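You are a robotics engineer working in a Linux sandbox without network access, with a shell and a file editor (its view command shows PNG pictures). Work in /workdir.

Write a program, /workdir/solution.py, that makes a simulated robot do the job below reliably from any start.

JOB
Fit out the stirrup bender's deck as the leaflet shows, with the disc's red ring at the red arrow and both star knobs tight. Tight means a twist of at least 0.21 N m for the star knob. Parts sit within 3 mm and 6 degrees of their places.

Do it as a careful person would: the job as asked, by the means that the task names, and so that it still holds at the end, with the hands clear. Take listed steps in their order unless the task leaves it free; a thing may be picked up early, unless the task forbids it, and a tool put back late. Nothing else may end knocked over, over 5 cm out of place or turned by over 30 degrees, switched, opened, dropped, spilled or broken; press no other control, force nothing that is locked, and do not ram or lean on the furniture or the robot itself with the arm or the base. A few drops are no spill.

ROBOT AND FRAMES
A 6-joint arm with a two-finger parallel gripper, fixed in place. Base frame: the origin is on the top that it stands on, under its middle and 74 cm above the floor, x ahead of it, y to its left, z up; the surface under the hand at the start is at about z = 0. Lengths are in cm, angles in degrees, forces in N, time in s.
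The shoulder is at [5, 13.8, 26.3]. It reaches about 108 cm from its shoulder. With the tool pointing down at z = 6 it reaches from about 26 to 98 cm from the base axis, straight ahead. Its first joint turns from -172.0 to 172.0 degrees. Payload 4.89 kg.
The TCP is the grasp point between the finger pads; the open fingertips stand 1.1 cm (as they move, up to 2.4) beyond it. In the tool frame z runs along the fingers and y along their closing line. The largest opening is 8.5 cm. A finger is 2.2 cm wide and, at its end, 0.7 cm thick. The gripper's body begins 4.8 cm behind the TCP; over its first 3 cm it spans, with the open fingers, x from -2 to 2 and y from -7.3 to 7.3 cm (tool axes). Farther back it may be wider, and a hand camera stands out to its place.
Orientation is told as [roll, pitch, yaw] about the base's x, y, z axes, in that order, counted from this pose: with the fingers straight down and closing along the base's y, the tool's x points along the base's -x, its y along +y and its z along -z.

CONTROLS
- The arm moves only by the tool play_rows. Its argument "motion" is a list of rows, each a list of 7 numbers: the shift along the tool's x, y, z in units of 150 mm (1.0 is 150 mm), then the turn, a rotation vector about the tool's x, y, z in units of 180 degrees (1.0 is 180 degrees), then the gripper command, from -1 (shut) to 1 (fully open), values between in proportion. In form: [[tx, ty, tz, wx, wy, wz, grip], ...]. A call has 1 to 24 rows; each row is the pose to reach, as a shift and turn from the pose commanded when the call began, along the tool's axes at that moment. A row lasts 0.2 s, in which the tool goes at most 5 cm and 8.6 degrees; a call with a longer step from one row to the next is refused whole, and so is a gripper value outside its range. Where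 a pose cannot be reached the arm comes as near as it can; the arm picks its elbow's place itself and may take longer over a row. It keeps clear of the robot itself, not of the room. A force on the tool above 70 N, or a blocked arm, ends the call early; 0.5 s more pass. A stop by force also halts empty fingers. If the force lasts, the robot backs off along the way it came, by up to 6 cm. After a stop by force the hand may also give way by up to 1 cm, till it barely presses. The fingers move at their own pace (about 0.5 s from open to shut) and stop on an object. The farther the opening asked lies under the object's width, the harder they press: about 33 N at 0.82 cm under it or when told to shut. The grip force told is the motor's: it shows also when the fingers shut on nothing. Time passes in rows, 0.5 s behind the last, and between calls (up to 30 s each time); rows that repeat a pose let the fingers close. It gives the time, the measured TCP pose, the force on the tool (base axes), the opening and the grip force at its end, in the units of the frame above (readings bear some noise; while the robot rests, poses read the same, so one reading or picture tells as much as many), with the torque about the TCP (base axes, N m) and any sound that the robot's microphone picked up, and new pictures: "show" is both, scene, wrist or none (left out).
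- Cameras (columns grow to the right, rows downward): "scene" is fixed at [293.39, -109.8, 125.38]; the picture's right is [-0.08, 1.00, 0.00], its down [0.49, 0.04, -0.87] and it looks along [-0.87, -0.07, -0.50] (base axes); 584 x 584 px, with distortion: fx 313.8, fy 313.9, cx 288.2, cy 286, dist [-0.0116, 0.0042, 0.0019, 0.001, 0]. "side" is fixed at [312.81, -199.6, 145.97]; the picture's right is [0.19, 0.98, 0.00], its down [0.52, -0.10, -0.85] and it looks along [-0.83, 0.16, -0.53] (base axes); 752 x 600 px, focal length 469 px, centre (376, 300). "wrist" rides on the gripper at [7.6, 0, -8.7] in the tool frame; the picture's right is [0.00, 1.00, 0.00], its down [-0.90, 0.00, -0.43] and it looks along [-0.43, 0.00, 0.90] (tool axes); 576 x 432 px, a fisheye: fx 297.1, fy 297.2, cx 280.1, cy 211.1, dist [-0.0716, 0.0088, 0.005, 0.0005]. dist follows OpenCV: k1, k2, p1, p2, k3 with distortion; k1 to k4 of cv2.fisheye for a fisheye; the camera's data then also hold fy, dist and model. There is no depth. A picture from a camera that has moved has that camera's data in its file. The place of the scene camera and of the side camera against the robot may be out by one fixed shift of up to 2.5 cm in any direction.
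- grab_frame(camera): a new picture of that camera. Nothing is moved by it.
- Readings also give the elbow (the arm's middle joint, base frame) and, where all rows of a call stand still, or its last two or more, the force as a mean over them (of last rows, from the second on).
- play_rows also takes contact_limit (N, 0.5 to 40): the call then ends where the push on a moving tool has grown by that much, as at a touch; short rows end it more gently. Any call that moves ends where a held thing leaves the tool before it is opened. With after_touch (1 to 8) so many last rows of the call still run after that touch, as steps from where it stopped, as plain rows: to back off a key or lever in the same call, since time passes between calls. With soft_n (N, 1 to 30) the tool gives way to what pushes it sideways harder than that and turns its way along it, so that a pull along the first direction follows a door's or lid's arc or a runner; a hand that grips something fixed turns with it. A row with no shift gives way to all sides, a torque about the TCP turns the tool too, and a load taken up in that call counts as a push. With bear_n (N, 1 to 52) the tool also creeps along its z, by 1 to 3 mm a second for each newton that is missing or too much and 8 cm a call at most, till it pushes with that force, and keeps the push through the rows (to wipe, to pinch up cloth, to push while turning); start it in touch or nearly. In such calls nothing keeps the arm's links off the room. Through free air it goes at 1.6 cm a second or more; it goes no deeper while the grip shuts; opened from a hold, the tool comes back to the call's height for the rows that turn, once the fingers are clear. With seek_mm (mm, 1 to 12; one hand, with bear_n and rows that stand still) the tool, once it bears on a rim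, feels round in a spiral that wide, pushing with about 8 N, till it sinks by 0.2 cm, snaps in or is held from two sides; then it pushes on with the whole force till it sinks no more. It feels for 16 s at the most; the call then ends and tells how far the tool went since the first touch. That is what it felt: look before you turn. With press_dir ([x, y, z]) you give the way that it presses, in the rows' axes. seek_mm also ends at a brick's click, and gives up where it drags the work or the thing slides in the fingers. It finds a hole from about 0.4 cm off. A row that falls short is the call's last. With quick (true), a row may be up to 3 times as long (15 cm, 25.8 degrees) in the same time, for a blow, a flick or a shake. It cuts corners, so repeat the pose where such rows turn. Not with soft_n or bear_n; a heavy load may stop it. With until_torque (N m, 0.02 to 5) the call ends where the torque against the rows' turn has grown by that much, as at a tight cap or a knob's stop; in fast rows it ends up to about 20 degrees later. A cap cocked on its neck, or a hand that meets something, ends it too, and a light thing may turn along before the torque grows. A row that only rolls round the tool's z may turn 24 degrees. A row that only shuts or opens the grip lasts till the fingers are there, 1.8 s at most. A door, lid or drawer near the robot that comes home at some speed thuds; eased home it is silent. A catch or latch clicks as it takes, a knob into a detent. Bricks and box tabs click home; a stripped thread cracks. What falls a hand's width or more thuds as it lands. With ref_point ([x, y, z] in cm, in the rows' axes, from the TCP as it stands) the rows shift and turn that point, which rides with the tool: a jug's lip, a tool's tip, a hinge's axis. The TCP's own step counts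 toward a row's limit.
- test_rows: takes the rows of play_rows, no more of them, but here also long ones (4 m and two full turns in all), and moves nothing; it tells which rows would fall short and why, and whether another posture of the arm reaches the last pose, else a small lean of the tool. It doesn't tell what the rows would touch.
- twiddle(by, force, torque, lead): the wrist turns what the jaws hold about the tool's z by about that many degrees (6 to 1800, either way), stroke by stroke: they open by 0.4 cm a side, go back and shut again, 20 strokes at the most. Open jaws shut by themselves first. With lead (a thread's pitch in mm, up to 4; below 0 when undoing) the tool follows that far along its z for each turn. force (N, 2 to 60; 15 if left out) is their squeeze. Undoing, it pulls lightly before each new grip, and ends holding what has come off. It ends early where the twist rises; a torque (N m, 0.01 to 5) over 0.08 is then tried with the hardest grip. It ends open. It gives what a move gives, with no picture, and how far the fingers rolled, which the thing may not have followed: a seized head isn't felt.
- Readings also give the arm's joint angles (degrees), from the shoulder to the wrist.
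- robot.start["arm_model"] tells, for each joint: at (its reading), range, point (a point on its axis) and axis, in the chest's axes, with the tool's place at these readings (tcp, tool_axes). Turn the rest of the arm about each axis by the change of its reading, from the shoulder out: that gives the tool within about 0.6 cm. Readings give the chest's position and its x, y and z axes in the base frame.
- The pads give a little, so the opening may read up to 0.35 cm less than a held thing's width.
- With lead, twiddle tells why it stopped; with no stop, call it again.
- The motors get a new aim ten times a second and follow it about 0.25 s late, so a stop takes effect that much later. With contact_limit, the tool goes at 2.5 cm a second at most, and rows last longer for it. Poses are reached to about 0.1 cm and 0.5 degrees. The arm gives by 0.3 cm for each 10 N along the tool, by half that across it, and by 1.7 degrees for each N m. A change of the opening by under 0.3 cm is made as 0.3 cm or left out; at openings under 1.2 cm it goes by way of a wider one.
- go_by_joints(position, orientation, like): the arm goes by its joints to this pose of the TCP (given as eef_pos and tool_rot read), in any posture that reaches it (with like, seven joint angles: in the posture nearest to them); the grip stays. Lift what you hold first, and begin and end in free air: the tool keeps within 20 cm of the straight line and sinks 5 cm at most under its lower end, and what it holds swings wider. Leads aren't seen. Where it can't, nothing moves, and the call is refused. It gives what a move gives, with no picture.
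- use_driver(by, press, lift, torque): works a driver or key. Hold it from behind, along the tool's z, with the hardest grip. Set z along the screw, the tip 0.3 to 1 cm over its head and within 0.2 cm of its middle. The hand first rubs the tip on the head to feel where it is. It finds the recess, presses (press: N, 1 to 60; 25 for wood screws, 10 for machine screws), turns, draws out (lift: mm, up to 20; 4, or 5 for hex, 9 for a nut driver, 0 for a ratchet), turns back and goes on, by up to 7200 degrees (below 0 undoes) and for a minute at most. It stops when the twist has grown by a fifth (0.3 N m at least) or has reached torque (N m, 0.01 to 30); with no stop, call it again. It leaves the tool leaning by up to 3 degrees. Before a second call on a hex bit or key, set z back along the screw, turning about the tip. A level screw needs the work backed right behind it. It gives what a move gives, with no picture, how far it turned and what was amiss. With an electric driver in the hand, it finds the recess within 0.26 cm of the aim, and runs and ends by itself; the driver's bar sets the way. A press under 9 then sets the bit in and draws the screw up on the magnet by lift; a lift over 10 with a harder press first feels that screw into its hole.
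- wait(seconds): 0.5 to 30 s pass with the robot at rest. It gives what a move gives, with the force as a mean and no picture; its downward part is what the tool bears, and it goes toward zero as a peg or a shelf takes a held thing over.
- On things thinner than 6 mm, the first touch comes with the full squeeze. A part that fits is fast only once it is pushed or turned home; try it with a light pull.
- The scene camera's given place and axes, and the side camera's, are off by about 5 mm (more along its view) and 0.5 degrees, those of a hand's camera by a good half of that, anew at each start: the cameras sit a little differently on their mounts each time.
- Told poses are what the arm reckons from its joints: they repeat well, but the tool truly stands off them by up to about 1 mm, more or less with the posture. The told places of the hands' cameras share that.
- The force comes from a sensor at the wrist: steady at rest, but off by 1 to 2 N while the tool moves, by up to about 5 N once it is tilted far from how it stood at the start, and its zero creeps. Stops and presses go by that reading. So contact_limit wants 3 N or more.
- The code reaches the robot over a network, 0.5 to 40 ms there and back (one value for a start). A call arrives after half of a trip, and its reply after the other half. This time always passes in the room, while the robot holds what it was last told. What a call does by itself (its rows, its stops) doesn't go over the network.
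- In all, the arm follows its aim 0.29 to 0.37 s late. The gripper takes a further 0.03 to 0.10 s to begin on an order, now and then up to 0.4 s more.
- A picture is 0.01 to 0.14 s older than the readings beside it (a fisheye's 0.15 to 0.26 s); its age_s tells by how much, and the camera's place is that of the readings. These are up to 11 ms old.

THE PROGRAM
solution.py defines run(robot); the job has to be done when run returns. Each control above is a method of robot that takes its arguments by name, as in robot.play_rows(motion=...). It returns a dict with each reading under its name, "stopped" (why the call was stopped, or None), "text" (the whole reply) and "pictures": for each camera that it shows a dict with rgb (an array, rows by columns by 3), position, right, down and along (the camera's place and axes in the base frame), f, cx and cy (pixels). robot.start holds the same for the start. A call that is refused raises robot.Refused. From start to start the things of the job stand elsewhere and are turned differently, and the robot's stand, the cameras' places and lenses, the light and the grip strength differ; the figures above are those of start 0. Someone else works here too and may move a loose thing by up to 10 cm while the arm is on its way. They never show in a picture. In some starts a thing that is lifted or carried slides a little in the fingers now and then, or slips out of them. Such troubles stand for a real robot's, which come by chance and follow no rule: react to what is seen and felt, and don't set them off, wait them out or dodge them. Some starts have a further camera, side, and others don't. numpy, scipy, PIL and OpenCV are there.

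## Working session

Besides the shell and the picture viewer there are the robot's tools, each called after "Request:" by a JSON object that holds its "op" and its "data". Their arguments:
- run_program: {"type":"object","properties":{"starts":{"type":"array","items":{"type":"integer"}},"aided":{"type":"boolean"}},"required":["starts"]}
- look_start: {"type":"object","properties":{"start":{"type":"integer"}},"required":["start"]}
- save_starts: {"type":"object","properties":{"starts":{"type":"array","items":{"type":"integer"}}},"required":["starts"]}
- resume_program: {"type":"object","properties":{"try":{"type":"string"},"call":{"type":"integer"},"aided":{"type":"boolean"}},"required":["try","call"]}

Start 0 reads:
t: 0.0
eef_pos: [48.55, 16.5, 31.22]
tool_rot: [0.0, 0.0, 0.0]
force: [0.0, 0.0, 0.0]
ft_torque: [0.0, 0.0, 0.0]
finger_gap: 8.53
gripper_force: 0.0
joint angles: [4.1, -4.4, 0.0, 114.2, 109.8, 90.0, 4.1]
elbow: [2.7, 0.49, 68.7]
chest position: [0.0, 0.01, 26.29]
chest axes: [[1.0, 0.0, 0.0], [0.0, 1.0, 0.0], [0.0, 0.0, 1.0]]
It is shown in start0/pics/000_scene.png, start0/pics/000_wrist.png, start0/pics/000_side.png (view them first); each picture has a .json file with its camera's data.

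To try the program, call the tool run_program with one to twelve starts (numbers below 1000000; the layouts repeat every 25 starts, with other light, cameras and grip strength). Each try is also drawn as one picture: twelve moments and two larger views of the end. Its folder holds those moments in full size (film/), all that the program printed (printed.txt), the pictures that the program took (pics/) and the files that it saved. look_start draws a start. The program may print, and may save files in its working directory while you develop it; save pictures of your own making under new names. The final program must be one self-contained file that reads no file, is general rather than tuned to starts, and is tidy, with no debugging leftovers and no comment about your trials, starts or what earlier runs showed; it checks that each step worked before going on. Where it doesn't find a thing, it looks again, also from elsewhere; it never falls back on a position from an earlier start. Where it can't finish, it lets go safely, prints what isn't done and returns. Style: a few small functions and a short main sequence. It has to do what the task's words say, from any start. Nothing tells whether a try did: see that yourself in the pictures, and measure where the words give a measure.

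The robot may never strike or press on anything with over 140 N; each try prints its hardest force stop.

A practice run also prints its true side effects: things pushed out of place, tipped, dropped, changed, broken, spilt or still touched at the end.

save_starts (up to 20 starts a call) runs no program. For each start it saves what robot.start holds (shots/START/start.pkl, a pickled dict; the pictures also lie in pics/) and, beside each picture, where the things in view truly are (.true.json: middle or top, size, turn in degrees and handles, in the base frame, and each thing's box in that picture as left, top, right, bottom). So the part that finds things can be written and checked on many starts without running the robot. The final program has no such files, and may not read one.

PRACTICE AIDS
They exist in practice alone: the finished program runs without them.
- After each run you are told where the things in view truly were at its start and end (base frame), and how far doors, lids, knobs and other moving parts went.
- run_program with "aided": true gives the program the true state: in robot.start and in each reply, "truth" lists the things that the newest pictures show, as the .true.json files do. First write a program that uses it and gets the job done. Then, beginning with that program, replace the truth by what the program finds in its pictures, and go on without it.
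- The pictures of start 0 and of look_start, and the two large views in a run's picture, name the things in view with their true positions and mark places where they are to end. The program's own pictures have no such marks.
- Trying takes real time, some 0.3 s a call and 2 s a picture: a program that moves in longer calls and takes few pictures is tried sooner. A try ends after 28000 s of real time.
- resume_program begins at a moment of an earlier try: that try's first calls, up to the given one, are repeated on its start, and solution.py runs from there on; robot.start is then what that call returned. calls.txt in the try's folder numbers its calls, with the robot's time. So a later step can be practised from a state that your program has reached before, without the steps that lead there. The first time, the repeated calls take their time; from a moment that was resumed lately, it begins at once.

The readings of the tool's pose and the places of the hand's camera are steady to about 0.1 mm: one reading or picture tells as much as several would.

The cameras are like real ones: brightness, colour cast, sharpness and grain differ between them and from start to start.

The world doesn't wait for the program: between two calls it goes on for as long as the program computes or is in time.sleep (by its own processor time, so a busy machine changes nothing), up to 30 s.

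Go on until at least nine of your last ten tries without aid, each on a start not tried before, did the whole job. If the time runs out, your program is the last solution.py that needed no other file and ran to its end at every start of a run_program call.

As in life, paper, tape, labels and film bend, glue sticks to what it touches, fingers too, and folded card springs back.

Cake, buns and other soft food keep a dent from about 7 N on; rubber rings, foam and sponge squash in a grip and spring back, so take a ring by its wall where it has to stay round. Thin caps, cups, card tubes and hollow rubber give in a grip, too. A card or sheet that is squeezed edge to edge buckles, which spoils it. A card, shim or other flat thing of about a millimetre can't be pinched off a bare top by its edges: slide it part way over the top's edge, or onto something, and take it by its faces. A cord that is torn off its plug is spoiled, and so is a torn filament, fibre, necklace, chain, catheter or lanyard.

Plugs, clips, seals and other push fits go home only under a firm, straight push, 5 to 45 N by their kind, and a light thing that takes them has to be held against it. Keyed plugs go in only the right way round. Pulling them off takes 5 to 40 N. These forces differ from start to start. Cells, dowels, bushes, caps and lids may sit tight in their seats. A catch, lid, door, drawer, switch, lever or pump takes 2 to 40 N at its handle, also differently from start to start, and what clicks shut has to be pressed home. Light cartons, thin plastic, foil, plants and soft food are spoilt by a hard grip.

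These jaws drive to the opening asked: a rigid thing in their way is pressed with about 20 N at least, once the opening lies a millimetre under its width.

```bash
cd /workdir; ls -laR . | head -50; cat start0/pics/*.json
```

```text
.:
total 16
drwxr-xr-x  4 agent agent 4096 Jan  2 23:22 .
drwxr-xr-x 22 root  root  4096 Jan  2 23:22 ..
drwxr-xr-x  2 agent agent 4096 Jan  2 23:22 pics
drwxr-xr-x  3 agent agent 4096 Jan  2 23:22 start0

./pics:
total 8
drwxr-xr-x 2 agent agent 4096 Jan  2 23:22 .
drwxr-xr-x 4 agent agent 4096 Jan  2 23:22 ..

./start0:
total 12
drwxr-xr-x 3 agent agent 4096 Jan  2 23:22 .
drwxr-xr-x 4 agent agent 4096 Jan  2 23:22 ..
drwxr-xr-x 2 agent agent 4096 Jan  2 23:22 pics

./start0/pics:
total 1532
drwxr-xr-x 2 agent agent   4096 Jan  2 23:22 .
drwxr-xr-x 3 agent agent   4096 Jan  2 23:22 ..
-rw-r--r-- 1 agent agent    275 Jan  1  1970 000_scene.json
-rw-r--r-- 1 agent agent 444655 Jan  1  1970 000_scene.png
-rw-r--r-- 1 agent agent    195 Jan  1  1970 000_side.json
-rw-r--r-- 1 agent agent 688213 Jan  1  1970 000_side.png
-rw-r--r-- 1 agent agent    264 Jan  1  1970 000_wrist.json
-rw-r--r-- 1 agent agent 406644 Jan  1  1970 000_wrist.png
{"position": [293.39, -109.8, 125.38], "right": [-0.0752, 0.9972, 0.0], "down": [0.4937, 0.0372, -0.8688], "along": [-0.8664, -0.0654, -0.4951], "f": 313.8, "cx": 288.2, "cy": 286.0, "fy": 313.9, "dist": [-0.0116, 0.0042, 0.0019, 0.001, 0], "model": "radial", "age_s": 0.108}{"position": [312.81, -199.6, 145.97], "right": [0.191, 0.9816, 0.0], "down": [0.5186, -0.1009, -0.849], "along": [-0.8334, 0.1622, -0.5283], "f": 468.6, "cx": 376.0, "cy": 300.0, "age_s": 0.091}{"position": [40.97, 16.61, 39.91], "right": [0.0001, 1.0, -0.0009], "down": [0.9028, 0.0002, 0.43], "along": [0.43, -0.0008, -0.9028], "f": 297.1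, "cx": 280.1, "cy": 211.1, "fy": 297.2, "dist": [-0.0716, 0.0088, 0.005, 0.0005], "model": "fisheye", "age_s": 0.216}
```

View /workdir/start0/pics/000_scene.png

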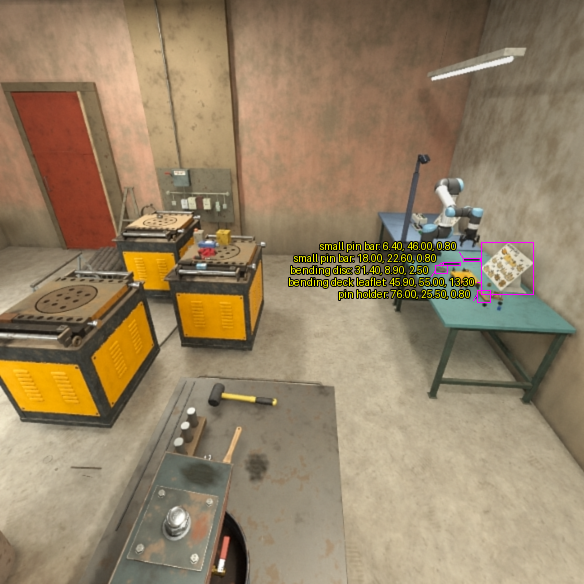

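View /workdir/start0/pics/000_wrist.png

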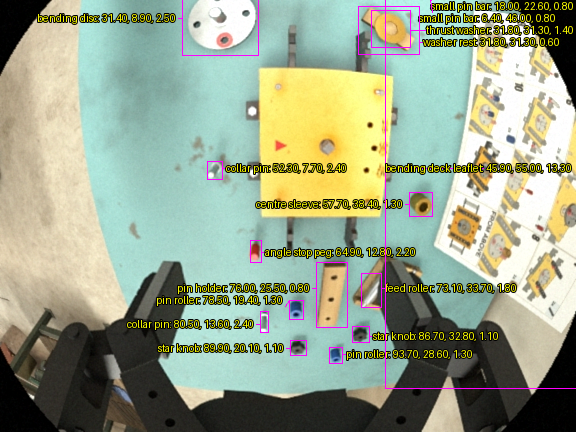

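View /workdir/start0/pics/000_side.png

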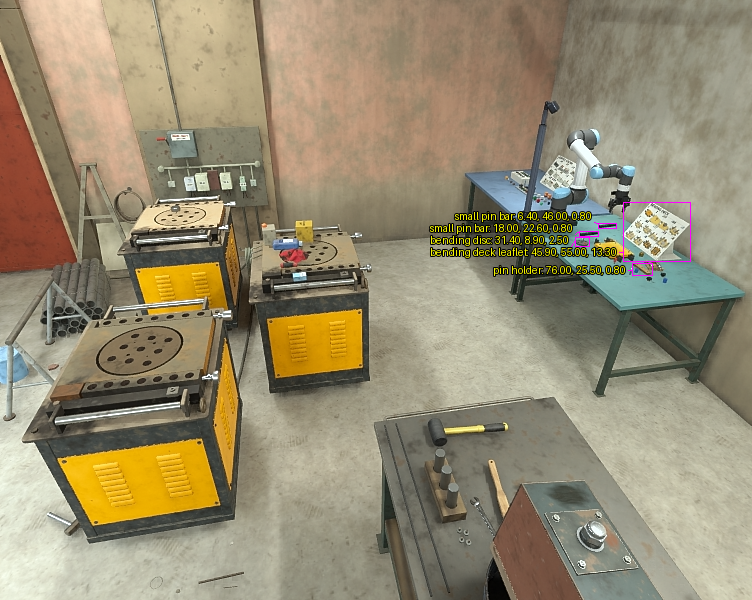

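Request:
{"op": "save_starts", "data": {"starts": [0,1,2,3,4,5,6,7,8,9,10,11,12,13,14,15,16,17,18,19]}}

```text
shots/0: start.pkl, pics/000_scene.true.json, pics/000_wrist.true.json, pics/000_side.true.json
shots/1: start.pkl, pics/000_scene.true.json, pics/000_wrist.true.json, pics/000_side.true.json
shots/2: start.pkl, pics/000_scene.true.json, pics/000_wrist.true.json, pics/000_side.true.json
shots/3: start.pkl, pics/000_scene.true.json, pics/000_wrist.true.json, pics/000_side.true.json
shots/4: start.pkl, pics/000_scene.true.json, pics/000_wrist.true.json, pics/000_side.true.json
shots/5: start.pkl, pics/000_scene.true.json, pics/000_wrist.true.json, pics/000_side.true.json
shots/6: start.pkl, pics/000_scene.true.json, pics/000_wrist.true.json, pics/000_side.true.json
shots/7: start.pkl, pics/000_scene.true.json, pics/000_wrist.true.json, pics/000_side.true.json
shots/8: start.pkl, pics/000_scene.true.json, pics/000_wrist.true.json, pics/000_side.true.json
shots/9: start.pkl, pics/000_scene.true.json, pics/000_wrist.true.json, pics/000_side.true.json
shots/10: start.pkl, pics/000_scene.true.json, pics/000_wrist.true.json, pics/000_side.true.json
shots/11: start.pkl, pics/000_scene.true.json, pics/000_wrist.true.json, pics/000_side.true.json
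shots/12: start.pkl, pics/000_scene.true.json, pics/000_wrist.true.json, pics/000_side.true.json
shots/13: start.pkl, pics/000_scene.true.json, pics/000_wrist.true.json, pics/000_side.true.json
shots/14: start.pkl, pics/000_scene.true.json, pics/000_wrist.true.json, pics/000_side.true.json
shots/15: start.pkl, pics/000_scene.true.json, pics/000_wrist.true.json, pics/000_side.true.json
shots/16: start.pkl, pics/000_scene.true.json, pics/000_wrist.true.json, pics/000_side.true.json
shots/17: start.pkl, pics/000_scene.true.json, pics/000_wrist.true.json, pics/000_side.true.json
shots/18: start.pkl, pics/000_scene.true.json, pics/000_wrist.true.json, pics/000_side.true.json
shots/19: start.pkl, pics/000_scene.true.json, pics/000_wrist.true.json, pics/000_side.true.json
```

Request:
{"op": "save_starts", "data": {"starts": [20,21,22,23,24]}}

```text
shots/20: start.pkl, pics/000_scene.true.json, pics/000_wrist.true.json, pics/000_side.true.json
shots/21: start.pkl, pics/000_scene.true.json, pics/000_wrist.true.json, pics/000_side.true.json
shots/22: start.pkl, pics/000_scene.true.json, pics/000_wrist.true.json, pics/000_side.true.json
shots/23: start.pkl, pics/000_scene.true.json, pics/000_wrist.true.json, pics/000_side.true.json
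shots/24: start.pkl, pics/000_scene.true.json, pics/000_wrist.true.json, pics/000_side.true.json
```

Request:
{"op": "look_start", "data": {"start": 1}}

```text
t: 0.0
eef_pos: [50.71, 8.34, 32.31]
tool_rot: [-0.1, 0.0, -0.1]
force: [0.0, 0.0, 0.0]
ft_torque: [0.0, 0.0, 0.0]
finger_gap: 8.53
gripper_force: 0.0
joint angles: [-6.5, -5.1, 0.0, 113.1, 108.0, 90.1, -6.4]
elbow: [2.3, 1.1, 68.61]
chest position: [0.01, -0.01, 26.3]
chest axes: [[1.0, -0.0004, 0.0], [0.0004, 1.0, 0.0], [0.0, 0.0, 1.0]]
pictures: runs/003_start1/pics/000_scene.png, runs/003_start1/pics/000_wrist.png, runs/003_start1/pics/000_side.png
```

```bash
cd /workdir; cat shots/0/pics/000_wrist.true.json; echo; cat shots/0/pics/000_scene.true.json; echo; ls shots/0/pics; python3 -c "
import pickle
d=pickle.load(open('shots/0/start.pkl','rb'))
for k,v in d.items():
    if k!='pictures': print(k,':',v)
for k,v in d['pictures'].items(): print(k,{a:(b if a!='rgb' else b.shape) for a,b in v.items()})
"; nproc; free -g; python3 -c "import cv2,scipy,numpy,sys;print(cv2.__version__,scipy.__version__,numpy.__version__,sys.version)"; pip list 2>/dev/null
```

```text
{"time_s": 0.0, "things": [{"name": "thrust washer", "centre": [31.8, 31.3, 1.4], "size": [4.6, 4.6, 0.4], "yaw": -29.0, "tilt": 0, "foot_top_z": [1.2, 1.6], "box": [371, 10, 410, 47]}, {"name": "bending disc", "centre": [31.4, 8.9, 2.5], "size": [9.0, 9.0, 5.0], "yaw": 99.0, "tilt": 0, "foot_top_z": [0.0, 5.0], "box": [182, -13, 258, 55]}, {"name": "centre sleeve", "centre": [57.7, 38.4, 1.3], "size": [3.0, 3.0, 2.6], "yaw": 150.0, "tilt": 0, "foot_top_z": [0.0, 2.6], "box": [409, 192, 432, 216]}, {"name": "angle stop peg", "centre": [64.9, 12.8, 2.2], "size": [1.4, 1.4, 4.3], "yaw": -82.0, "tilt": 0, "foot_top_z": [0.0, 4.3], "box": [250, 240, 261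, 262]}, {"name": "small pin bar", "centre": [18.0, 22.6, 0.8], "size": [2.2, 14.8, 1.6], "yaw": 3.0, "tilt": 0, "foot_top_z": [0.0, 1.6], "box": [269, -71, 384, -41]}, {"name": "collar pin", "centre": [80.5, 13.6, 2.4], "size": [1.5, 1.5, 4.7], "yaw": -135.0, "tilt": 0, "foot_top_z": [0.0, 4.7], "box": [260, 311, 268, 332]}, {"name": "pin roller", "centre": [93.7, 28.6, 1.3], "size": [2.2, 2.2, 2.6], "yaw": -142.0, "tilt": 0, "foot_top_z": [0.0, 2.6], "box": [329, 347, 342, 363]}, {"name": "feed roller", "centre": [73.1, 33.7, 1.8], "size": [2.0, 10.6, 2.0], "yaw": 67.0, "tilt": 11, "foot_top_z": [0.6, 3.0], "box": [361, 273, 381, 307]}, {"name": "small pin bar", "centre": [6.4, 46.0, 0.8], "size": [2.2, 14.8, 1.6], "yaw": 4.0, "tilt": 0, "foot_top_z": [0.0, 1.6], "box": [419, -83, 446, -72]}, {"name": "collar pin", "centre": [52.3, 7.7, 2.4], "size": [1.5, 1.5, 4.7], "yaw": 62.0, "tilt": 0, "foot_top_z": [0.0, 4.7], "box": [207, 161, 222, 179]}, {"name": "pin roller", "centre": [78.5, 19.4, 1.3], "size": [2.2, 2.2, 2.6], "yaw": 13.0, "tilt": 0, "foot_top_z": [0.0, 2.6], "box": [289, 300, 303, 319]}, {"name": "star knob", "centre": [86.7, 32.8, 1.1], "size": [3.2, 3.2, 2.2], "yaw": -52.0, "tilt": 0, "foot_top_z": [0.0, 2.2], "box": [352, 326, 369, 342]}, {"name": "star knob", "centre": [89.9, 20.1, 1.1], "size": [3.2, 3.2, 2.2], "yaw": -16.0, "tilt": 0, "foot_top_z": [0.0, 2.2], "box": [290, 340, 306, 355]}, {"name": "washer rest", "centre": [31.8, 31.3, 0.6], "size": [2.4, 7.6, 1.2], "yaw": -29.0, "tilt": 0, "foot_top_z": [0.0, 1.2], "box": [358, 6, 419, 54]}, {"name": "pin holder", "centre": [76.0, 25.5, 0.8], "size": [14.4, 3.6, 1.6], "yaw": 0.0, "tilt": 0, "foot_top_z": [0.0, 1.6], "box": [316, 262, 347, 327]}, {"name": "bending deck leaflet", "centre": [45.9, 55.0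, 13.3], "size": [42.0, 19.3, 26.5], "yaw": -5.0, "tilt": 0, "foot_top_z": [0.0, 26.5], "box": [385, -51, 582, 388]}]}
{"time_s": 0.0, "things": [{"name": "thrust washer", "centre": [31.8, 31.3, 1.4], "size": [4.6, 4.6, 0.4], "yaw": -29.0, "tilt": 0, "foot_top_z": [1.2, 1.6]}, {"name": "bending disc", "centre": [31.4, 8.9, 2.5], "size": [9.0, 9.0, 5.0], "yaw": 99.0, "tilt": 0, "foot_top_z": [0.0, 5.0], "box": [435, 265, 447, 273]}, {"name": "centre sleeve", "centre": [57.7, 38.4, 1.3], "size": [3.0, 3.0, 2.6], "yaw": 150.0, "tilt": 0, "foot_top_z": [0.0, 2.6]}, {"name": "angle stop peg", "centre": [64.9, 12.8, 2.2], "size": [1.4, 1.4, 4.3], "yaw": -82.0, "tilt": 0, "foot_top_z": [0.0, 4.3]}, {"name": "small pin bar", "centre": [18.0, 22.6, 0.8], "size": [2.2, 14.8, 1.6], "yaw": 3.0, "tilt": 0, "foot_top_z": [0.0, 1.6], "box": [443, 262, 460, 265]}, {"name": "collar pin", "centre": [80.5, 13.6, 2.4], "size": [1.5, 1.5, 4.7], "yaw": -135.0, "tilt": 0, "foot_top_z": [0.0, 4.7]}, {"name": "pin roller", "centre": [93.7, 28.6, 1.3], "size": [2.2, 2.2, 2.6], "yaw": -142.0, "tilt": 0, "foot_top_z": [0.0, 2.6]}, {"name": "feed roller", "centre": [73.1, 33.7, 1.8], "size": [2.0, 10.6, 2.0], "yaw": 67.0, "tilt": 11, "foot_top_z": [0.6, 3.0]}, {"name": "small pin bar", "centre": [6.4, 46.0, 0.8], "size": [2.2, 14.8, 1.6], "yaw": 4.0, "tilt": 0, "foot_top_z": [0.0, 1.6], "box": [463, 258, 480, 261]}, {"name": "collar pin", "centre": [52.3, 7.7, 2.4], "size": [1.5, 1.5, 4.7], "yaw": 62.0, "tilt": 0, "foot_top_z": [0.0, 4.7]}, {"name": "pin roller", "centre": [78.5, 19.4, 1.3], "size": [2.2, 2.2, 2.6], "yaw": 13.0, "tilt": 0, "foot_top_z": [0.0, 2.6]}, {"name": "star knob", "centre": [86.7, 32.8, 1.1], "size": [3.2, 3.2, 2.2], "yaw": -52.0, "tilt": 0, "foot_top_z": [0.0, 2.2]}, {"name":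 "star knob", "centre": [89.9, 20.1, 1.1], "size": [3.2, 3.2, 2.2], "yaw": -16.0, "tilt": 0, "foot_top_z": [0.0, 2.2]}, {"name": "washer rest", "centre": [31.8, 31.3, 0.6], "size": [2.4, 7.6, 1.2], "yaw": -29.0, "tilt": 0, "foot_top_z": [0.0, 1.2]}, {"name": "pin holder", "centre": [76.0, 25.5, 0.8], "size": [14.4, 3.6, 1.6], "yaw": 0.0, "tilt": 0, "foot_top_z": [0.0, 1.6], "box": [477, 290, 490, 302]}, {"name": "bending deck leaflet", "centre": [45.9, 55.0, 13.3], "size": [42.0, 19.3, 26.5], "yaw": -5.0, "tilt": 0, "foot_top_z": [0.0, 26.5], "box": [481, 242, 533, 294]}]}
000_scene.json
000_scene.png
000_scene.true.json
000_side.json
000_side.png
000_side.true.json
000_wrist.json
000_wrist.png
000_wrist.true.json
stopped : None
text : t: 0.0
eef_pos: [48.55, 16.5, 31.22]
tool_rot: [0.0, 0.0, 0.0]
force: [0.0, 0.0, 0.0]
ft_torque: [0.0, 0.0, 0.0]
finger_gap: 8.53
gripper_force: 0.0
joint angles: [4.1, -4.4, 0.0, 114.2, 109.8, 90.0, 4.1]
elbow: [2.7, 0.49, 68.7]
chest position: [0.0, 0.01, 26.29]
chest axes: [[1.0, 0.0, 0.0], [0.0, 1.0, 0.0], [0.0, 0.0, 1.0]]
t : 0.0
eef_pos : [48.55, 16.5, 31.22]
tool_rot : [0.0, 0.0, 0.0]
force : [0.0, 0.0, 0.0]
ft_torque : [0.0, 0.0, 0.0]
finger_gap : 8.53
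gripper_force : 0.0
joint angles : [4.1, -4.4, 0.0, 114.2, 109.8, 90.0, 4.1]
elbow : [2.7, 0.49, 68.7]
chest position : [0.0, 0.01, 26.29]
chest axes : [[1.0, 0.0, 0.0], [0.0, 1.0, 0.0], [0.0, 0.0, 1.0]]
arm_model : {'at': [4.15, -4.42, 0.0, 114.2, 109.8, 90.02, 4.15], 'range': [[-170.0, 170.0], [-95.0, 112.0], [0.0, 0.0], [2.0, 164.0], [-66.0, 273.0], [-170.0, 170.0], [-175.0, 175.0]], 'point': [[6.0, 0.0, 0.0], [5.0, 13.76, 0.0], [5.0, 13.76, 0.0], [2.69, 0.46, 42.38], [39.47, 3.13, 29.11], [38.56, 15.8, 29.11], [48.53, 16.52, 19.11]], 'axis': [[0.0, 0.0, 1.0], [-0.0723, 0.9974, 0.0], [0.0, 0.0, 0.0], [-0.0723, 0.9974, 0.0], [0.0723, -0.9974, 0.0], [-0.9974, -0.0723, -0.0003], [0.0003, -0.0003, -1.0]], 'slides': [False, False, False, False, False, False, False], 'tcp': [48.54, 16.51, 4.91], 'tool_axes': [[-1.0, 0.0, -0.0003], [0.0, 1.0, -0.0003], [0.0003, -0.0003, -1.0]]}
scene {'position': array([ 293.39, -109.8 ,  125.38]), 'right': array([-0.0752,  0.9972,  0.    ]), 'down': array([ 0.4937,  0.0372, -0.8688]), 'along': array([-0.8664, -0.0654, -0.4951]), 'f': 313.8, 'cx': 288.2, 'cy': 286.0, 'fy': 313.9, 'dist': array([-0.0116,  0.0042,  0.0019,  0.001 ,  0.    ]), 'model': 'radial', 'age_s': 0.108, 'rgb': (584, 584, 3)}
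wrist {'position': array([40.97, 16.61, 39.91]), 'right': array([ 1.e-04,  1.e+00, -9.e-04]), 'down': array([9.028e-01, 2.000e-04, 4.300e-01]), 'along': array([ 4.300e-01, -8.000e-04, -9.028e-01]), 'f': 297.1, 'cx': 280.1, 'cy': 211.1, 'fy': 297.2, 'dist': array([-0.0716,  0.0088,  0.005 ,  0.0005]), 'model': 'fisheye', 'age_s': 0.216, 'rgb': (432, 576, 3)}
side {'position': array([ 312.81, -199.6 ,  145.97]), 'right': array([0.191 , 0.9816, 0.    ]), 'down': array([ 0.5186, -0.1009, -0.849 ]), 'along': array([-0.8334,  0.1622, -0.5283]), 'f': 468.6, 'cx': 376.0, 'cy': 300.0, 'age_s': 0.091, 'rgb': (600, 752, 3)}
2
               total        used        free      shared  buff/cache   available
Mem:               3           0           3           0           0           3
Swap:              0           0           0
4.12.0 1.16.1 2.3.5 3.13.15 (main, Aug  5 2026, 12:25:43) [GCC 15.3.0]
```

View /workdir/runs/003_start1/pics/000_wrist.png

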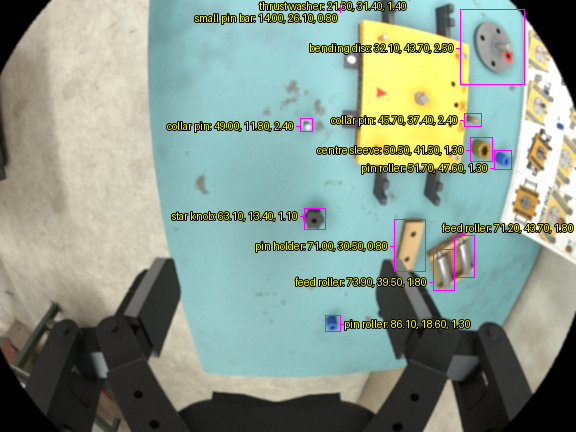

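```bash
cd /workdir; mkdir -p tools tmp; cat > tools/mont.py <<'E'
import sys,cv2,numpy as np
def mont(ims,cols,scale=1.0):
    ims=[cv2.resize(i,None,fx=scale,fy=scale,interpolation=cv2.INTER_AREA if scale<1 else cv2.INTER_CUBIC) for i in ims]
    h=max(i.shape[0] for i in ims);w=max(i.shape[1] for i in ims)
    rows=(len(ims)+cols-1)//cols
    o=np.zeros((rows*h,cols*w,3),np.uint8)
    for k,i in enumerate(ims):
        o[k//cols*h:k//cols*h+i.shape[0],k%cols*w:k%cols*w+i.shape[1]]=i
    return o
if __name__=='__main__':
    out,cols,scale=sys.argv[1],int(sys.argv[2]),float(sys.argv[3])
    ims=[]
    for f in sys.argv[4:]:
        i=cv2.imread(f); cv2.putText(i,f[-34:],(2,i.shape[0]-6),0,0.5,(0,255,255),1); ims.append(i)
    cv2.imwrite(out,mont(ims,cols,scale))
E
python3 tools/mont.py tmp/m.png 3 0.9 $(for i in 2 3 4 5 6 7 8 9 10; do echo shots/$i/pics/000_wrist.png; done)
python3 - <<'E'
import json,pickle
for s in range(25):
    d=pickle.load(open(f'shots/{s}/start.pkl','rb'))
    T={}
    for c in ['wrist','scene','side']:
        try:
            for t in json.load(open(f'shots/{s}/pics/000_{c}.true.json'))['things']:
                T[(t['name'],tuple(t['centre']))]=t
        except FileNotFoundError: pass
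    w=d['pictures']['wrist']
    print(s,d['eef_pos'],list(d['pictures']),w['rgb'].shape,w['f'],w.get('model'),len(T))
    print('    ','; '.join(f"{t['name'][-9:]} {t['centre'][0]:.0f},{t['centre'][1]:.0f}"+(f" y{t['yaw']:.0f}" if t['size'][0]!=t['size'][1] else '') for k,t in sorted(T.items())))
E
```

```text
0 [48.55, 16.5, 31.22] ['scene', 'wrist', 'side'] (432, 576, 3) 297.1 fisheye 16
      stop peg 65,13; k leaflet 46,55 y-5; ding disc 31,9; re sleeve 58,38; ollar pin 52,8; ollar pin 80,14; ed roller 73,34 y67; in holder 76,26 y0; in roller 78,19; in roller 94,29; l pin bar 6,46 y4; l pin bar 18,23 y3; star knob 87,33; star knob 90,20; st washer 32,31; sher rest 32,31 y-29
1 [50.71, 8.34, 32.31] ['scene', 'wrist', 'side'] (432, 576, 3) 297.1 fisheye 14
     ding disc 32,44; re sleeve 50,42; ollar pin 46,37; ollar pin 49,12; ed roller 71,44 y122; ed roller 74,40 y122; in holder 71,30 y0; in roller 52,48; in roller 86,19; l pin bar 3,37 y-17; l pin bar 14,26 y5; star knob 63,13; star knob 84,29; st washer 22,31
2 [64.28, 3.07, 26.94] ['scene', 'wrist', 'side'] (432, 576, 3) 297.1 fisheye 14
      stop peg 70,48; ding disc 35,16; re sleeve 47,45; ollar pin 65,44; ollar pin 94,20; ed roller 80,37 y73; ed roller 81,42 y73; in holder 81,30 y0; in roller 53,43; in roller 70,28; l pin bar 14,28 y-33; l pin bar 21,47 y120; star knob 94,42; st washer 28,35
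3 [27.12, -46.89, 27.63] ['scene', 'wrist', 'side'] (432, 576, 3) 297.1 fisheye 10
      stop peg 64,-41; ding disc 39,-19; re sleeve 38,22; ed roller 82,-30 y43; ed roller 86,-27 y43; in roller 70,-33; l pin bar 31,4 y-45; l pin bar 56,9 y-140; star knob 71,-39; st washer 41,-4
4 [41.1, 25.62, 27.07] ['scene', 'wrist', 'side'] (432, 576, 3) 297.1 fisheye 16
      stop peg 55,40; k leaflet 36,55 y-2; ding disc 20,14; re sleeve 33,38; ollar pin 49,10; ollar pin 76,29; ed roller 68,36 y89; ed roller 68,41 y89; in roller 52,22; in roller 54,-0; l pin bar -4,39 y18; l pin bar 9,31 y-7; star knob 70,9; star knob 79,40; st washer 19,36; sher rest 19,36 y39
5 [30.36, 34.21, 28.45] ['scene', 'wrist', 'side'] (432, 576, 3) 297.1 fisheye 12
      stop peg 37,6; k leaflet 45,49 y-4; ding disc 24,9; re sleeve 19,25; ed roller 76,30 y81; ed roller 77,34 y81; in roller 66,13; l pin bar 6,15 y-73; l pin bar 10,36 y-99; star knob 81,13; st washer 26,22; sher rest 26,22 y-29
6 [43.06, 36.37, 35.48] ['scene', 'wrist', 'side'] (432, 576, 3) 297.1 fisheye 16
      stop peg 53,11; k leaflet 44,62 y0; ding disc 23,17; re sleeve 28,39; ollar pin 34,16; ollar pin 88,36; ed roller 69,42 y82; ed roller 70,47 y82; in roller 52,47; in roller 67,21; ller rest 70,44 y-8; l pin bar -4,44 y-106; l pin bar 14,51 y72; star knob 87,27; st washer 22,28; sher rest 22,28 y-29
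7 [49.37, 15.98, 27.77] ['scene', 'wrist', 'side'] (432, 576, 3) 297.1 fisheye 16
      stop peg 61,-6; ding disc 27,10; re sleeve 49,34; ollar pin 39,33; ollar pin 90,33; ed roller 76,33 y95; ed roller 76,28 y95; in holder 76,20 y0; in roller 70,12; in roller 81,11; l pin bar 3,38 y153; l pin bar 18,38 y-124; star knob 69,3; star knob 85,1; st washer 30,21; sher rest 30,21 y12
8 [56.66, 16.8, 34.01] ['scene', 'wrist', 'side'] (432, 576, 3) 297.1 fisheye 15
      stop peg 31,42; ding disc 11,20; re sleeve 19,40; ollar pin 36,14; ollar pin 50,33; ed roller 51,41 y78; ed roller 52,46 y78; in holder 61,30 y0; in roller 47,15; in roller 48,9; ller rest 51,44 y-12; l pin bar -12,28 y-2; l pin bar -1,24 y-5; star knob 72,49; star knob 76,8
9 [53.37, 23.97, 35.75] ['scene', 'wrist', 'side'] (432, 576, 3) 297.1 fisheye 16
      stop peg 60,9; k leaflet 49,52 y3; ding disc 30,-1; re sleeve 14,31; ollar pin 65,24; ollar pin 73,7; ed roller 74,34 y94; ed roller 75,29 y94; in holder 76,20 y0; in roller 48,0; in roller 63,37; l pin bar 8,19 y-17; l pin bar 18,47 y-163; star knob 90,9; star knob 92,17; st washer 26,26
10 [62.67, 15.88, 34.93] ['scene', 'wrist', 'side'] (432, 576, 3) 297.1 fisheye 14
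      stop peg 99,14; ding disc 48,9; re sleeve 26,27; ollar pin 62,14; ollar pin 71,9; ed roller 79,40 y65; ed roller 81,44 y65; in holder 81,30 y0; in roller 38,28; in roller 67,43; l pin bar 15,40 y79; l pin bar 39,40 y178; star knob 93,24; st washer 29,34
11 [57.01, 1.43, 32.59] ['scene', 'wrist', 'side'] (432, 576, 3) 297.1 fisheye 15
      stop peg 67,4; ding disc 27,-3; ollar pin 25,10; ollar pin 79,-2; ed roller 67,28 y107; ed roller 69,24 y107; in holder 71,16 y0; in roller 78,-7; in roller 83,3; ller rest 68,26 y17; l pin bar 3,26 y69; l pin bar 11,41 y149; star knob 82,20; star knob 84,-3; st washer 24,30
12 [14.29, -57.66, 33.29] ['scene', 'wrist', 'side'] (432, 576, 3) 297.1 fisheye 15
      stop peg 43,-59; ding disc 15,-30; re sleeve 40,-42; ollar pin 18,-70; ollar pin 24,-76; ed roller 40,-82 y-13; ed roller 45,-83 y-13; in holder 30,-81 y-90; in roller 28,-68; in roller 48,-60; l pin bar 27,-7 y-48; l pin bar 42,-19 y-114; star knob 13,-86; star knob 26,-96; st washer 36,-30
13 [43.4, -16.04, 30.25] ['scene', 'wrist', 'side'] (432, 576, 3) 297.1 fisheye 14
      stop peg 74,-8; ding disc 33,-1; re sleeve 62,3; ollar pin 49,-27; ed roller 75,-22 y44; ed roller 79,-18 y44; in holder 72,-29 y-45; in roller 59,-54; in roller 81,-32; l pin bar 12,23 y74; l pin bar 31,17 y-37; star knob 92,-21; st washer 52,12; sher rest 52,12 y-73
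14 [42.2, -30.66, 28.68] ['scene', 'wrist', 'side'] (432, 576, 3) 297.1 fisheye 14
     ding disc 23,-20; re sleeve 47,-6; ollar pin 70,-31; ed roller 78,-38 y59; ed roller 81,-33 y59; in holder 72,-43 y-45; in roller 61,-17; in roller 77,-24; l pin bar 28,20 y50; l pin bar 30,-6 y-34; star knob 86,-44; star knob 92,-38; st washer 36,-14; sher rest 36,-14 y-82
15 [18.98, 46.26, 26.45] ['scene', 'wrist', 'side'] (432, 576, 3) 297.1 fisheye 11
     k leaflet 42,61 y2; ding disc 24,22; re sleeve 34,41; ollar pin 56,47; ed roller 70,41 y83; ed roller 71,46 y83; in roller 49,45; l pin bar 10,48 y161; l pin bar 26,39 y1; st washer 19,38; sher rest 19,38 y20
16 [47.95, 5.32, 29.28] ['scene', 'wrist', 'side'] (432, 576, 3) 297.1 fisheye 11
     ding disc 38,12; ollar pin 46,41; ed roller 78,44 y98; ed roller 79,40 y98; in roller 94,20; l pin bar 16,28 y-36; l pin bar 24,53 y60; star knob 80,2; star knob 87,13; st washer 26,28; sher rest 26,28 y-35
17 [28.19, 50.68, 28.27] ['scene', 'wrist', 'side'] (432, 576, 3) 297.1 fisheye 13
     k leaflet 39,54 y1; ding disc 34,1; re sleeve 26,40; ollar pin 41,12; ollar pin 74,34; ed roller 61,34 y74; ed roller 62,39 y74; in roller 67,5; l pin bar 3,42 y102; l pin bar 4,14 y-99; star knob 87,24; st washer 18,38; sher rest 18,38 y2
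18 [34.43, -32.99, 35.7] ['scene', 'wrist', 'side'] (432, 576, 3) 297.1 fisheye 14
      stop peg 52,-25; ding disc 26,-16; re sleeve 45,12; ollar pin 51,-29; ollar pin 62,-2; ed roller 68,-12 y41; ed roller 72,-9 y41; in roller 38,-18; in roller 59,-7; l pin bar 11,21 y-13; l pin bar 27,42 y97; star knob 64,-35; star knob 83,-15; st washer 33,12
19 [50.41, -16.11, 26.54] ['scene', 'wrist', 'side'] (432, 576, 3) 297.1 fisheye 13
      stop peg 81,19; ding disc 20,17; re sleeve 30,18; ollar pin 49,41; ed roller 58,43 y112; ed roller 60,39 y112; in roller 42,13; in roller 54,8; l pin bar -4,45 y-128; l pin bar 10,33 y-121; star knob 71,13; star knob 73,20; st washer 24,42
20 [47.87, 12.69, 30.77] ['scene', 'wrist', 'side'] (432, 576, 3) 297.1 fisheye 16
      stop peg 68,22; ding disc 9,18; re sleeve 47,40; ollar pin 35,10; ollar pin 51,26; ed roller 59,46 y107; ed roller 60,41 y107; in holder 61,30 y0; in roller 43,10; in roller 49,46; ller rest 60,43 y17; l pin bar -15,42 y114; l pin bar 12,45 y-65; star knob 52,19; star knob 78,21; st washer 11,34
21 [45.81, 0.9, 35.66] ['scene', 'wrist', 'side'] (432, 576, 3) 297.1 fisheye 12
      stop peg 66,24; ding disc 36,6; re sleeve 17,50; ollar pin 42,47; ollar pin 70,36; ed roller 57,40 y62; ed roller 60,44 y62; in roller 47,16; l pin bar 1,25 y15; l pin bar 15,30 y3; star knob 72,20; st washer 26,23
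22 [33.46, -34.98, 34.85] ['scene', 'wrist', 'side'] (432, 576, 3) 297.1 fisheye 16
      stop peg 37,-76; k leaflet 61,-43 y-91; ding disc 23,-20; re sleeve 42,-27; ollar pin 33,-61; ollar pin 41,-47; ed roller 41,-68 y5; ed roller 46,-68 y5; in roller 18,-63; in roller 35,-93; l pin bar 19,-9 y-117; l pin bar 36,-0 y9; star knob 15,-79; star knob 25,-81; st washer 38,-18; sher rest 38,-18 y-101
23 [28.98, -43.18, 27.57] ['scene', 'wrist', 'side'] (432, 576, 3) 297.1 fisheye 12
      stop peg 69,-50; ding disc 41,-31; ollar pin 78,-19; ed roller 83,-29 y24; ed roller 88,-27 y24; in roller 49,-33; in roller 59,-46; l pin bar 40,24 y73; l pin bar 58,3 y-129; star knob 75,-58; star knob 79,-49; st washer 40,3
24 [27.46, 40.14, 26.93] ['scene', 'wrist', 'side'] (432, 576, 3) 297.1 fisheye 14
      stop peg 67,31; k leaflet 46,48 y8; ding disc 31,6; re sleeve 41,31; ollar pin 58,4; ollar pin 70,14; ed roller 76,32 y101; ed roller 77,27 y101; in roller 50,2; l pin bar 8,18 y19; l pin bar 16,40 y-37; star knob 89,19; st washer 34,29; sher rest 34,29 y-25
```

View /workdir/tmp/m.png

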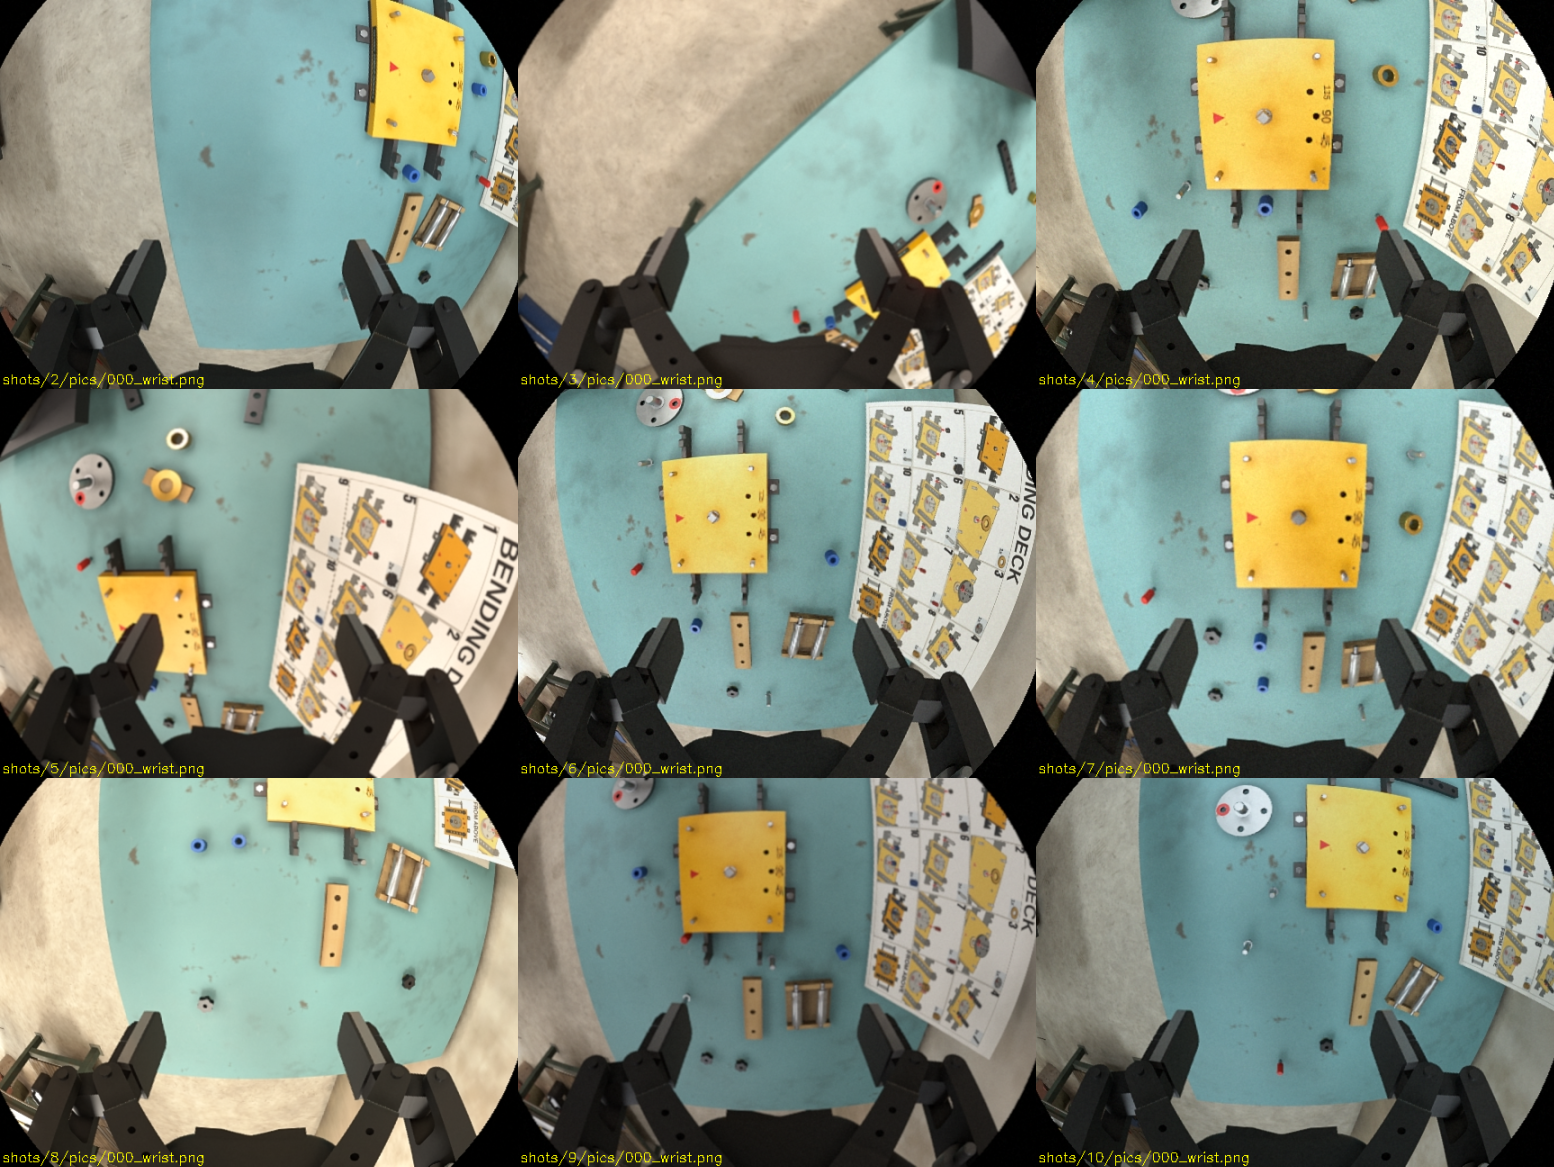

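```bash
cd /workdir; mkdir -p dev; cat > dev/base0.py <<'E'
import numpy as np, cv2, pickle
from scipy.spatial.transform import Rotation as Rot
DOWN = np.diag([-1., 1., -1.])
def rz(a): return Rot.from_euler('z', a, degrees=True).as_matrix()
def pose_of(r):
    return np.array(r['eef_pos'], float), Rot.from_euler('xyz', r['tool_rot'], degrees=True).as_matrix() @ DOWN
CAM = np.array([7.6, 0, -8.7])
class Arm:
    def __init__(s, robot):
        s.robot = robot; s.r = robot.start
        s.p, s.R = pose_of(s.r); s.g = 1.0
    def move(s, p, R=None, g=None, show=None, step=4.8, **kw):
        R = s.R if R is None else R
        p = np.array(p, float)
        if g is not None: s.g = g
        while True:
            d = s.R.T @ (p - s.p); w = Rot.from_matrix(s.R.T @ R).as_rotvec(degrees=True)
            n = max(1, int(np.ceil(max(np.linalg.norm(d) / step, np.linalg.norm(w) / 8.3))))
            m = min(n, 22)
            rows = [[*(d * k / n / 15), *(w * k / n / 180), s.g] for k in range(1, m + 1)]
            k2 = dict(kw)
            if m == n and show:
                rows += rows[-1:] * 2; k2['show'] = show
            s.r = s.robot.play_rows(motion=[[float(v) for v in r] for r in rows], **k2)
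            if s.r['stopped']:
                print('STOP', s.r['stopped'])
                s.p, s.R = pose_of(s.r); return s.r
            s.p = s.p + s.R @ d * m / n
            s.R = s.R @ Rot.from_rotvec(w * m / n, degrees=True).as_matrix()
            if m == n: return s.r
    def cam_to(s, c, yaw, tilt):
        """camera at c, looking toward heading yaw, tilted by tilt from straight down"""
        R = rz(yaw) @ Rot.from_euler('y', 25.47 - tilt, degrees=True).as_matrix() @ DOWN
        return s.move(np.array(c) - R @ CAM, R, show='wrist')
E
cat dev/base0.py > solution.py; cat >> solution.py <<'E'
def run(robot):
    a = Arm(robot)
    c = np.array([45.9, 53, 13.3]); ex = rz(-5) @ [1, 0, 0]; n = rz(-5) @ [0, -.87, .5]; up = np.cross(n, ex)
    r = a.cam_to(c + 30 * n, 85, 60); print(r['text'])
    for v in (6, -4):
        for u in (-13, 0, 13):
            r = a.cam_to(c + 19 * n + u * ex + v * up, 85, 60); print(r['eef_pos'], r['joint angles'])
    a.move([48, 20, 25], DOWN)
    r = a.cam_to([48, 22, 40], 0, 0); print(r['text']); print(r['truth'])
    r = a.cam_to([48, 22, 25], 0, 0)
    r = a.cam_to([36, 22, 22], 0, 0)
    r = a.cam_to([60, 22, 22], 0, 0)
    r = a.cam_to([76, 28, 22], 0, 0)
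E
```

```text
(no output)
```

Request:
{"op": "run_program", "data": {"starts": [0], "aided": true}}

```text
start 0: the program ran to its end; ended at 26 s after 13 calls; force stops 0; side effects: none; picture: runs/004_start0/film.png
truly, at the start (base frame, cm): thrust washer middle [31.8, 31.3, 1.4], turned -29.0 degrees; bending disc middle [31.4, 8.9, 2.5], turned 99.0 degrees; centre sleeve middle [57.7, 38.4, 1.3], turned 150.0 degrees; angle stop peg middle [64.9, 12.8, 2.2], turned -82.0 degrees; small pin bar middle [18.0, 22.6, 0.8], turned 3.0 degrees; collar pin middle [80.5, 13.6, 2.4], turned -135.0 degrees; pin roller middle [93.7, 28.6, 1.3], turned -142.0 degrees; feed roller middle [73.1, 33.7, 1.8], turned 67.0 degrees; small pin bar middle [6.4, 46.0, 0.8], turned 4.0 degrees; collar pin middle [52.3, 7.7, 2.4], turned 62.0 degrees; pin roller middle [78.5, 19.4, 1.3], turned 13.0 degrees; star knob middle [86.7, 32.8, 1.1], turned -52.0 degrees; star knob middle [89.9, 20.1, 1.1], turned -16.0 degrees; washer rest middle [31.8, 31.3, 0.6], turned -29.0 degrees; pin holder middle [76.0, 25.5, 0.8], turned 0.0 degrees; bending deck leaflet middle [45.9, 55.0, 13.3], turned -5.0 degrees
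truly, at the end (base frame, cm): thrust washer middle [31.8, 31.3, 1.4], turned -29.0 degrees; bending disc middle [31.4, 8.9, 2.5], turned 99.0 degrees; centre sleeve middle [57.7, 38.4, 1.3], turned 150.0 degrees; angle stop peg middle [64.9, 12.8, 2.2], turned -82.0 degrees; small pin bar middle [18.0, 22.6, 0.8], turned 3.0 degrees; collar pin middle [80.5, 13.6, 2.4], turned -135.0 degrees; feed roller middle [73.1, 33.7, 1.8], turned 67.0 degrees; small pin bar middle [6.4, 46.0, 0.8], turned 4.0 degrees; collar pin middle [52.3, 7.7, 2.4], turned 62.0 degrees; pin roller middle [78.5, 19.4, 1.3], turned 13.0 degrees; feed roller middle [75.0, 38.3, 1.8], turned 67.0 degrees; star knob middle [86.7, 32.8, 1.1], turned -52.0 degrees; star knob middle [89.9, 20.1, 1.1], turned -16.0 degrees; pin holder middle [76.0, 25.5, 0.8], turned 0.0 degrees; roller rest middle [74.0, 35.9, 1.0], turned -23.0 degrees; bending deck leaflet middle [45.9, 55.0, 13.3], turned -5.0 degrees
t position: [0.0, 0.01, 26.29]
chest axes: [[1.0, 0.0, 0.0], [0.0, 1.0, 0.0], [0.0, 0.0, 1.0]]
[32.73, 51.78, 25.1] [39.2, 9.4, 0.0, 125.2, 160.2, 66.1, -40.2]
[45.75, 50.64, 25.15] [29.3, 17.2, 0.0, 113.3, 151.6, 62.1, -50.3]
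[58.65, 49.55, 25.08] [22.6, 27.2, 0.0, 97.2, 141.9, 59.9, -57.6]
[32.32, 46.84, 16.47] [34.1, 16.3, 0.0, 135.9, 175.7, 64.0, -45.3]
[45.26, 45.7, 16.39] [24.5, 22.6, 0.0, 123.1, 164.4, 60.5, -55.5]
[58.22, 44.59, 16.44] [18.2, 31.2, 0.0, 106.3, 152.6, 58.6, -62.4]
t: 18.4
eef_pos: [51.08, 22.03, 28.87]
tool_rot: [0.1, 25.4, -0.1]
force: [0.1, -0.3, 0.5]
mean force: [-0.19, -0.39, 1.01]
ft_torque: [0.04, -0.08, -0.02]
finger_gap: 8.53
gripper_force: 0.0
joint angles: [8.6, 16.1, 0.0, 91.9, 83.0, 86.2, 7.9]
elbow: [17.59, 2.5, 67.1]
joints allow a turn about the tool's z of: [160.0, -180.0]
chest position: [0.0, 0.01, 26.29]
chest axes: [[1.0, 0.0, 0.0], [0.0, 1.0, 0.0], [0.0, 0.0, 1.0]]
[{'name': 'thrust washer', 'centre': [31.8, 31.3, 1.4], 'size': [4.6, 4.6, 0.4], 'yaw': -29.0, 'tilt': 0, 'foot_top_z': [1.2, 1.6]}, {'name': 'bending disc', 'centre': [31.4, 8.9, 2.5], 'size': [9.0, 9.0, 5.0], 'yaw': 99.0, 'tilt': 0, 'foot_top_z': [0.0, 5.0]}, {'name': 'angle stop peg', 'centre': [64.9, 12.8, 2.2], 'size': [1.4, 1.4, 4.3], 'yaw': -82.0, 'tilt': 0, 'foot_top_z': [0.0, 4.3]}, {'name': 'small pin bar', 'centre': [18.0, 22.6, 0.8], 'size': [2.2, 14.8, 1.6], 'yaw': 3.0, 'tilt': 0, 'foot_top_z': [0.0, 1.6]}, {'name': 'feed roller', 'centre': [73.1, 33.7, 1.8], 'size': [2.0, 10.6, 2.0], 'yaw': 67.0, 'tilt': 11, 'foot_top_z': [0.6, 3.0]}, {'name': 'small pin bar', 'centre': [6.4, 46.0, 0.8], 'size': [2.2, 14.8, 1.6], 'yaw': 4.0, 'tilt': 0, 'foot_top_z': [0.0, 1.6]}, {'name': 'collar pin', 'centre': [52.3, 7.7, 2.4], 'size': [1.5, 1.5, 4.7], 'yaw': 62.0, 'tilt': 0, 'foot_top_z': [0.0, 4.7]}, {'name': 'feed roller', 'centre': [75.0, 38.3, 1.8], 'size': [2.0, 10.6, 2.0], 'yaw': 67.0, 'tilt': 11, 'foot_top_z': [0.6, 3.0]}, {'name': 'washer rest', 'centre': [31.8, 31.3, 0.6], 'size':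 [2.4, 7.6, 1.2], 'yaw': -29.0, 'tilt': 0, 'foot_top_z': [0.0, 1.2]}, {'name': 'pin holder', 'centre': [76.0, 25.5, 0.8], 'size': [14.4, 3.6, 1.6], 'yaw': 0.0, 'tilt': 0, 'foot_top_z': [0.0, 1.6]}, {'name': 'bending deck leaflet', 'centre': [45.9, 55.0, 13.3], 'size': [42.0, 19.3, 26.5], 'yaw': -5.0, 'tilt': 0, 'foot_top_z': [0.0, 26.5]}, {'name': 'roller rest', 'centre': [74.0, 35.9, 1.0], 'size': [10.4, 9.0, 2.0], 'yaw': -23.0, 'tilt': 0, 'foot_top_z': [0.0, 2.0]}]
```

```bash
cd /workdir; ls -R runs/004_start0 | head -70; cat runs/004_start0/calls.txt | cut -c1-200; python3 - <<'E'
import cv2,glob,sys
sys.path.insert(0,'tools')
from mont import mont
fs=sorted(glob.glob('runs/004_start0/pics/*wrist.png'))
print(fs)
ims=[cv2.imread(f)[::-1,::-1].copy() for f in fs]
k=len(fs)-12
cv2.imwrite('tmp/a.png',cv2.resize(ims[k],None,fx=2.5,fy=2.5,interpolation=cv2.INTER_CUBIC))
cv2.imwrite('tmp/b.png',mont([i[80:] for i in ims[k+1:k+7]],2,1.5))
cv2.imwrite('tmp/c.png',mont([i[::-1,::-1] for i in ims[k+8:]],2,1.4))
E
```

```text
runs/004_start0:
calls.txt
film
film.png
pics
printed.txt
solution.py

runs/004_start0/film:
00_0s.png
01_0s.png
02_5s.png
03_5s.png
04_11s.png
05_11s.png
06_17s.png
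07_17s.png
08_22s.png
09_22s.png
10_26s.png
11_26s.png

runs/004_start0/pics:
000_scene.json
000_scene.png
000_side.json
000_side.png
000_wrist.json
000_wrist.png
001_wrist.json
001_wrist.png
002_wrist.json
002_wrist.png
004_wrist.json
004_wrist.png
005_wrist.json
005_wrist.png
006_wrist.json
006_wrist.png
008_wrist.json
008_wrist.png
009_wrist.json
009_wrist.png
012_wrist.json
012_wrist.png
013_wrist.json
013_wrist.png
014_wrist.json
014_wrist.png
016_wrist.json
016_wrist.png
017_wrist.json
017_wrist.png
1 3.2 s play_rows
2 5.1 s play_rows
3 6.7 s play_rows
4 8.3 s play_rows
5 10.5 s play_rows
6 12.1 s play_rows
7 13.8 s play_rows
8 16.6 s play_rows
9 18.4 s play_rows
10 20.2 s play_rows
11 21.8 s play_rows
12 23.8 s play_rows
13 25.7 s play_rows
['runs/004_start0/pics/000_wrist.png', 'runs/004_start0/pics/001_wrist.png', 'runs/004_start0/pics/002_wrist.png', 'runs/004_start0/pics/004_wrist.png', 'runs/004_start0/pics/005_wrist.png', 'runs/004_start0/pics/006_wrist.png', 'runs/004_start0/pics/008_wrist.png', 'runs/004_start0/pics/009_wrist.png', 'runs/004_start0/pics/012_wrist.png', 'runs/004_start0/pics/013_wrist.png', 'runs/004_start0/pics/014_wrist.png', 'runs/004_start0/pics/016_wrist.png', 'runs/004_start0/pics/017_wrist.png']
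```

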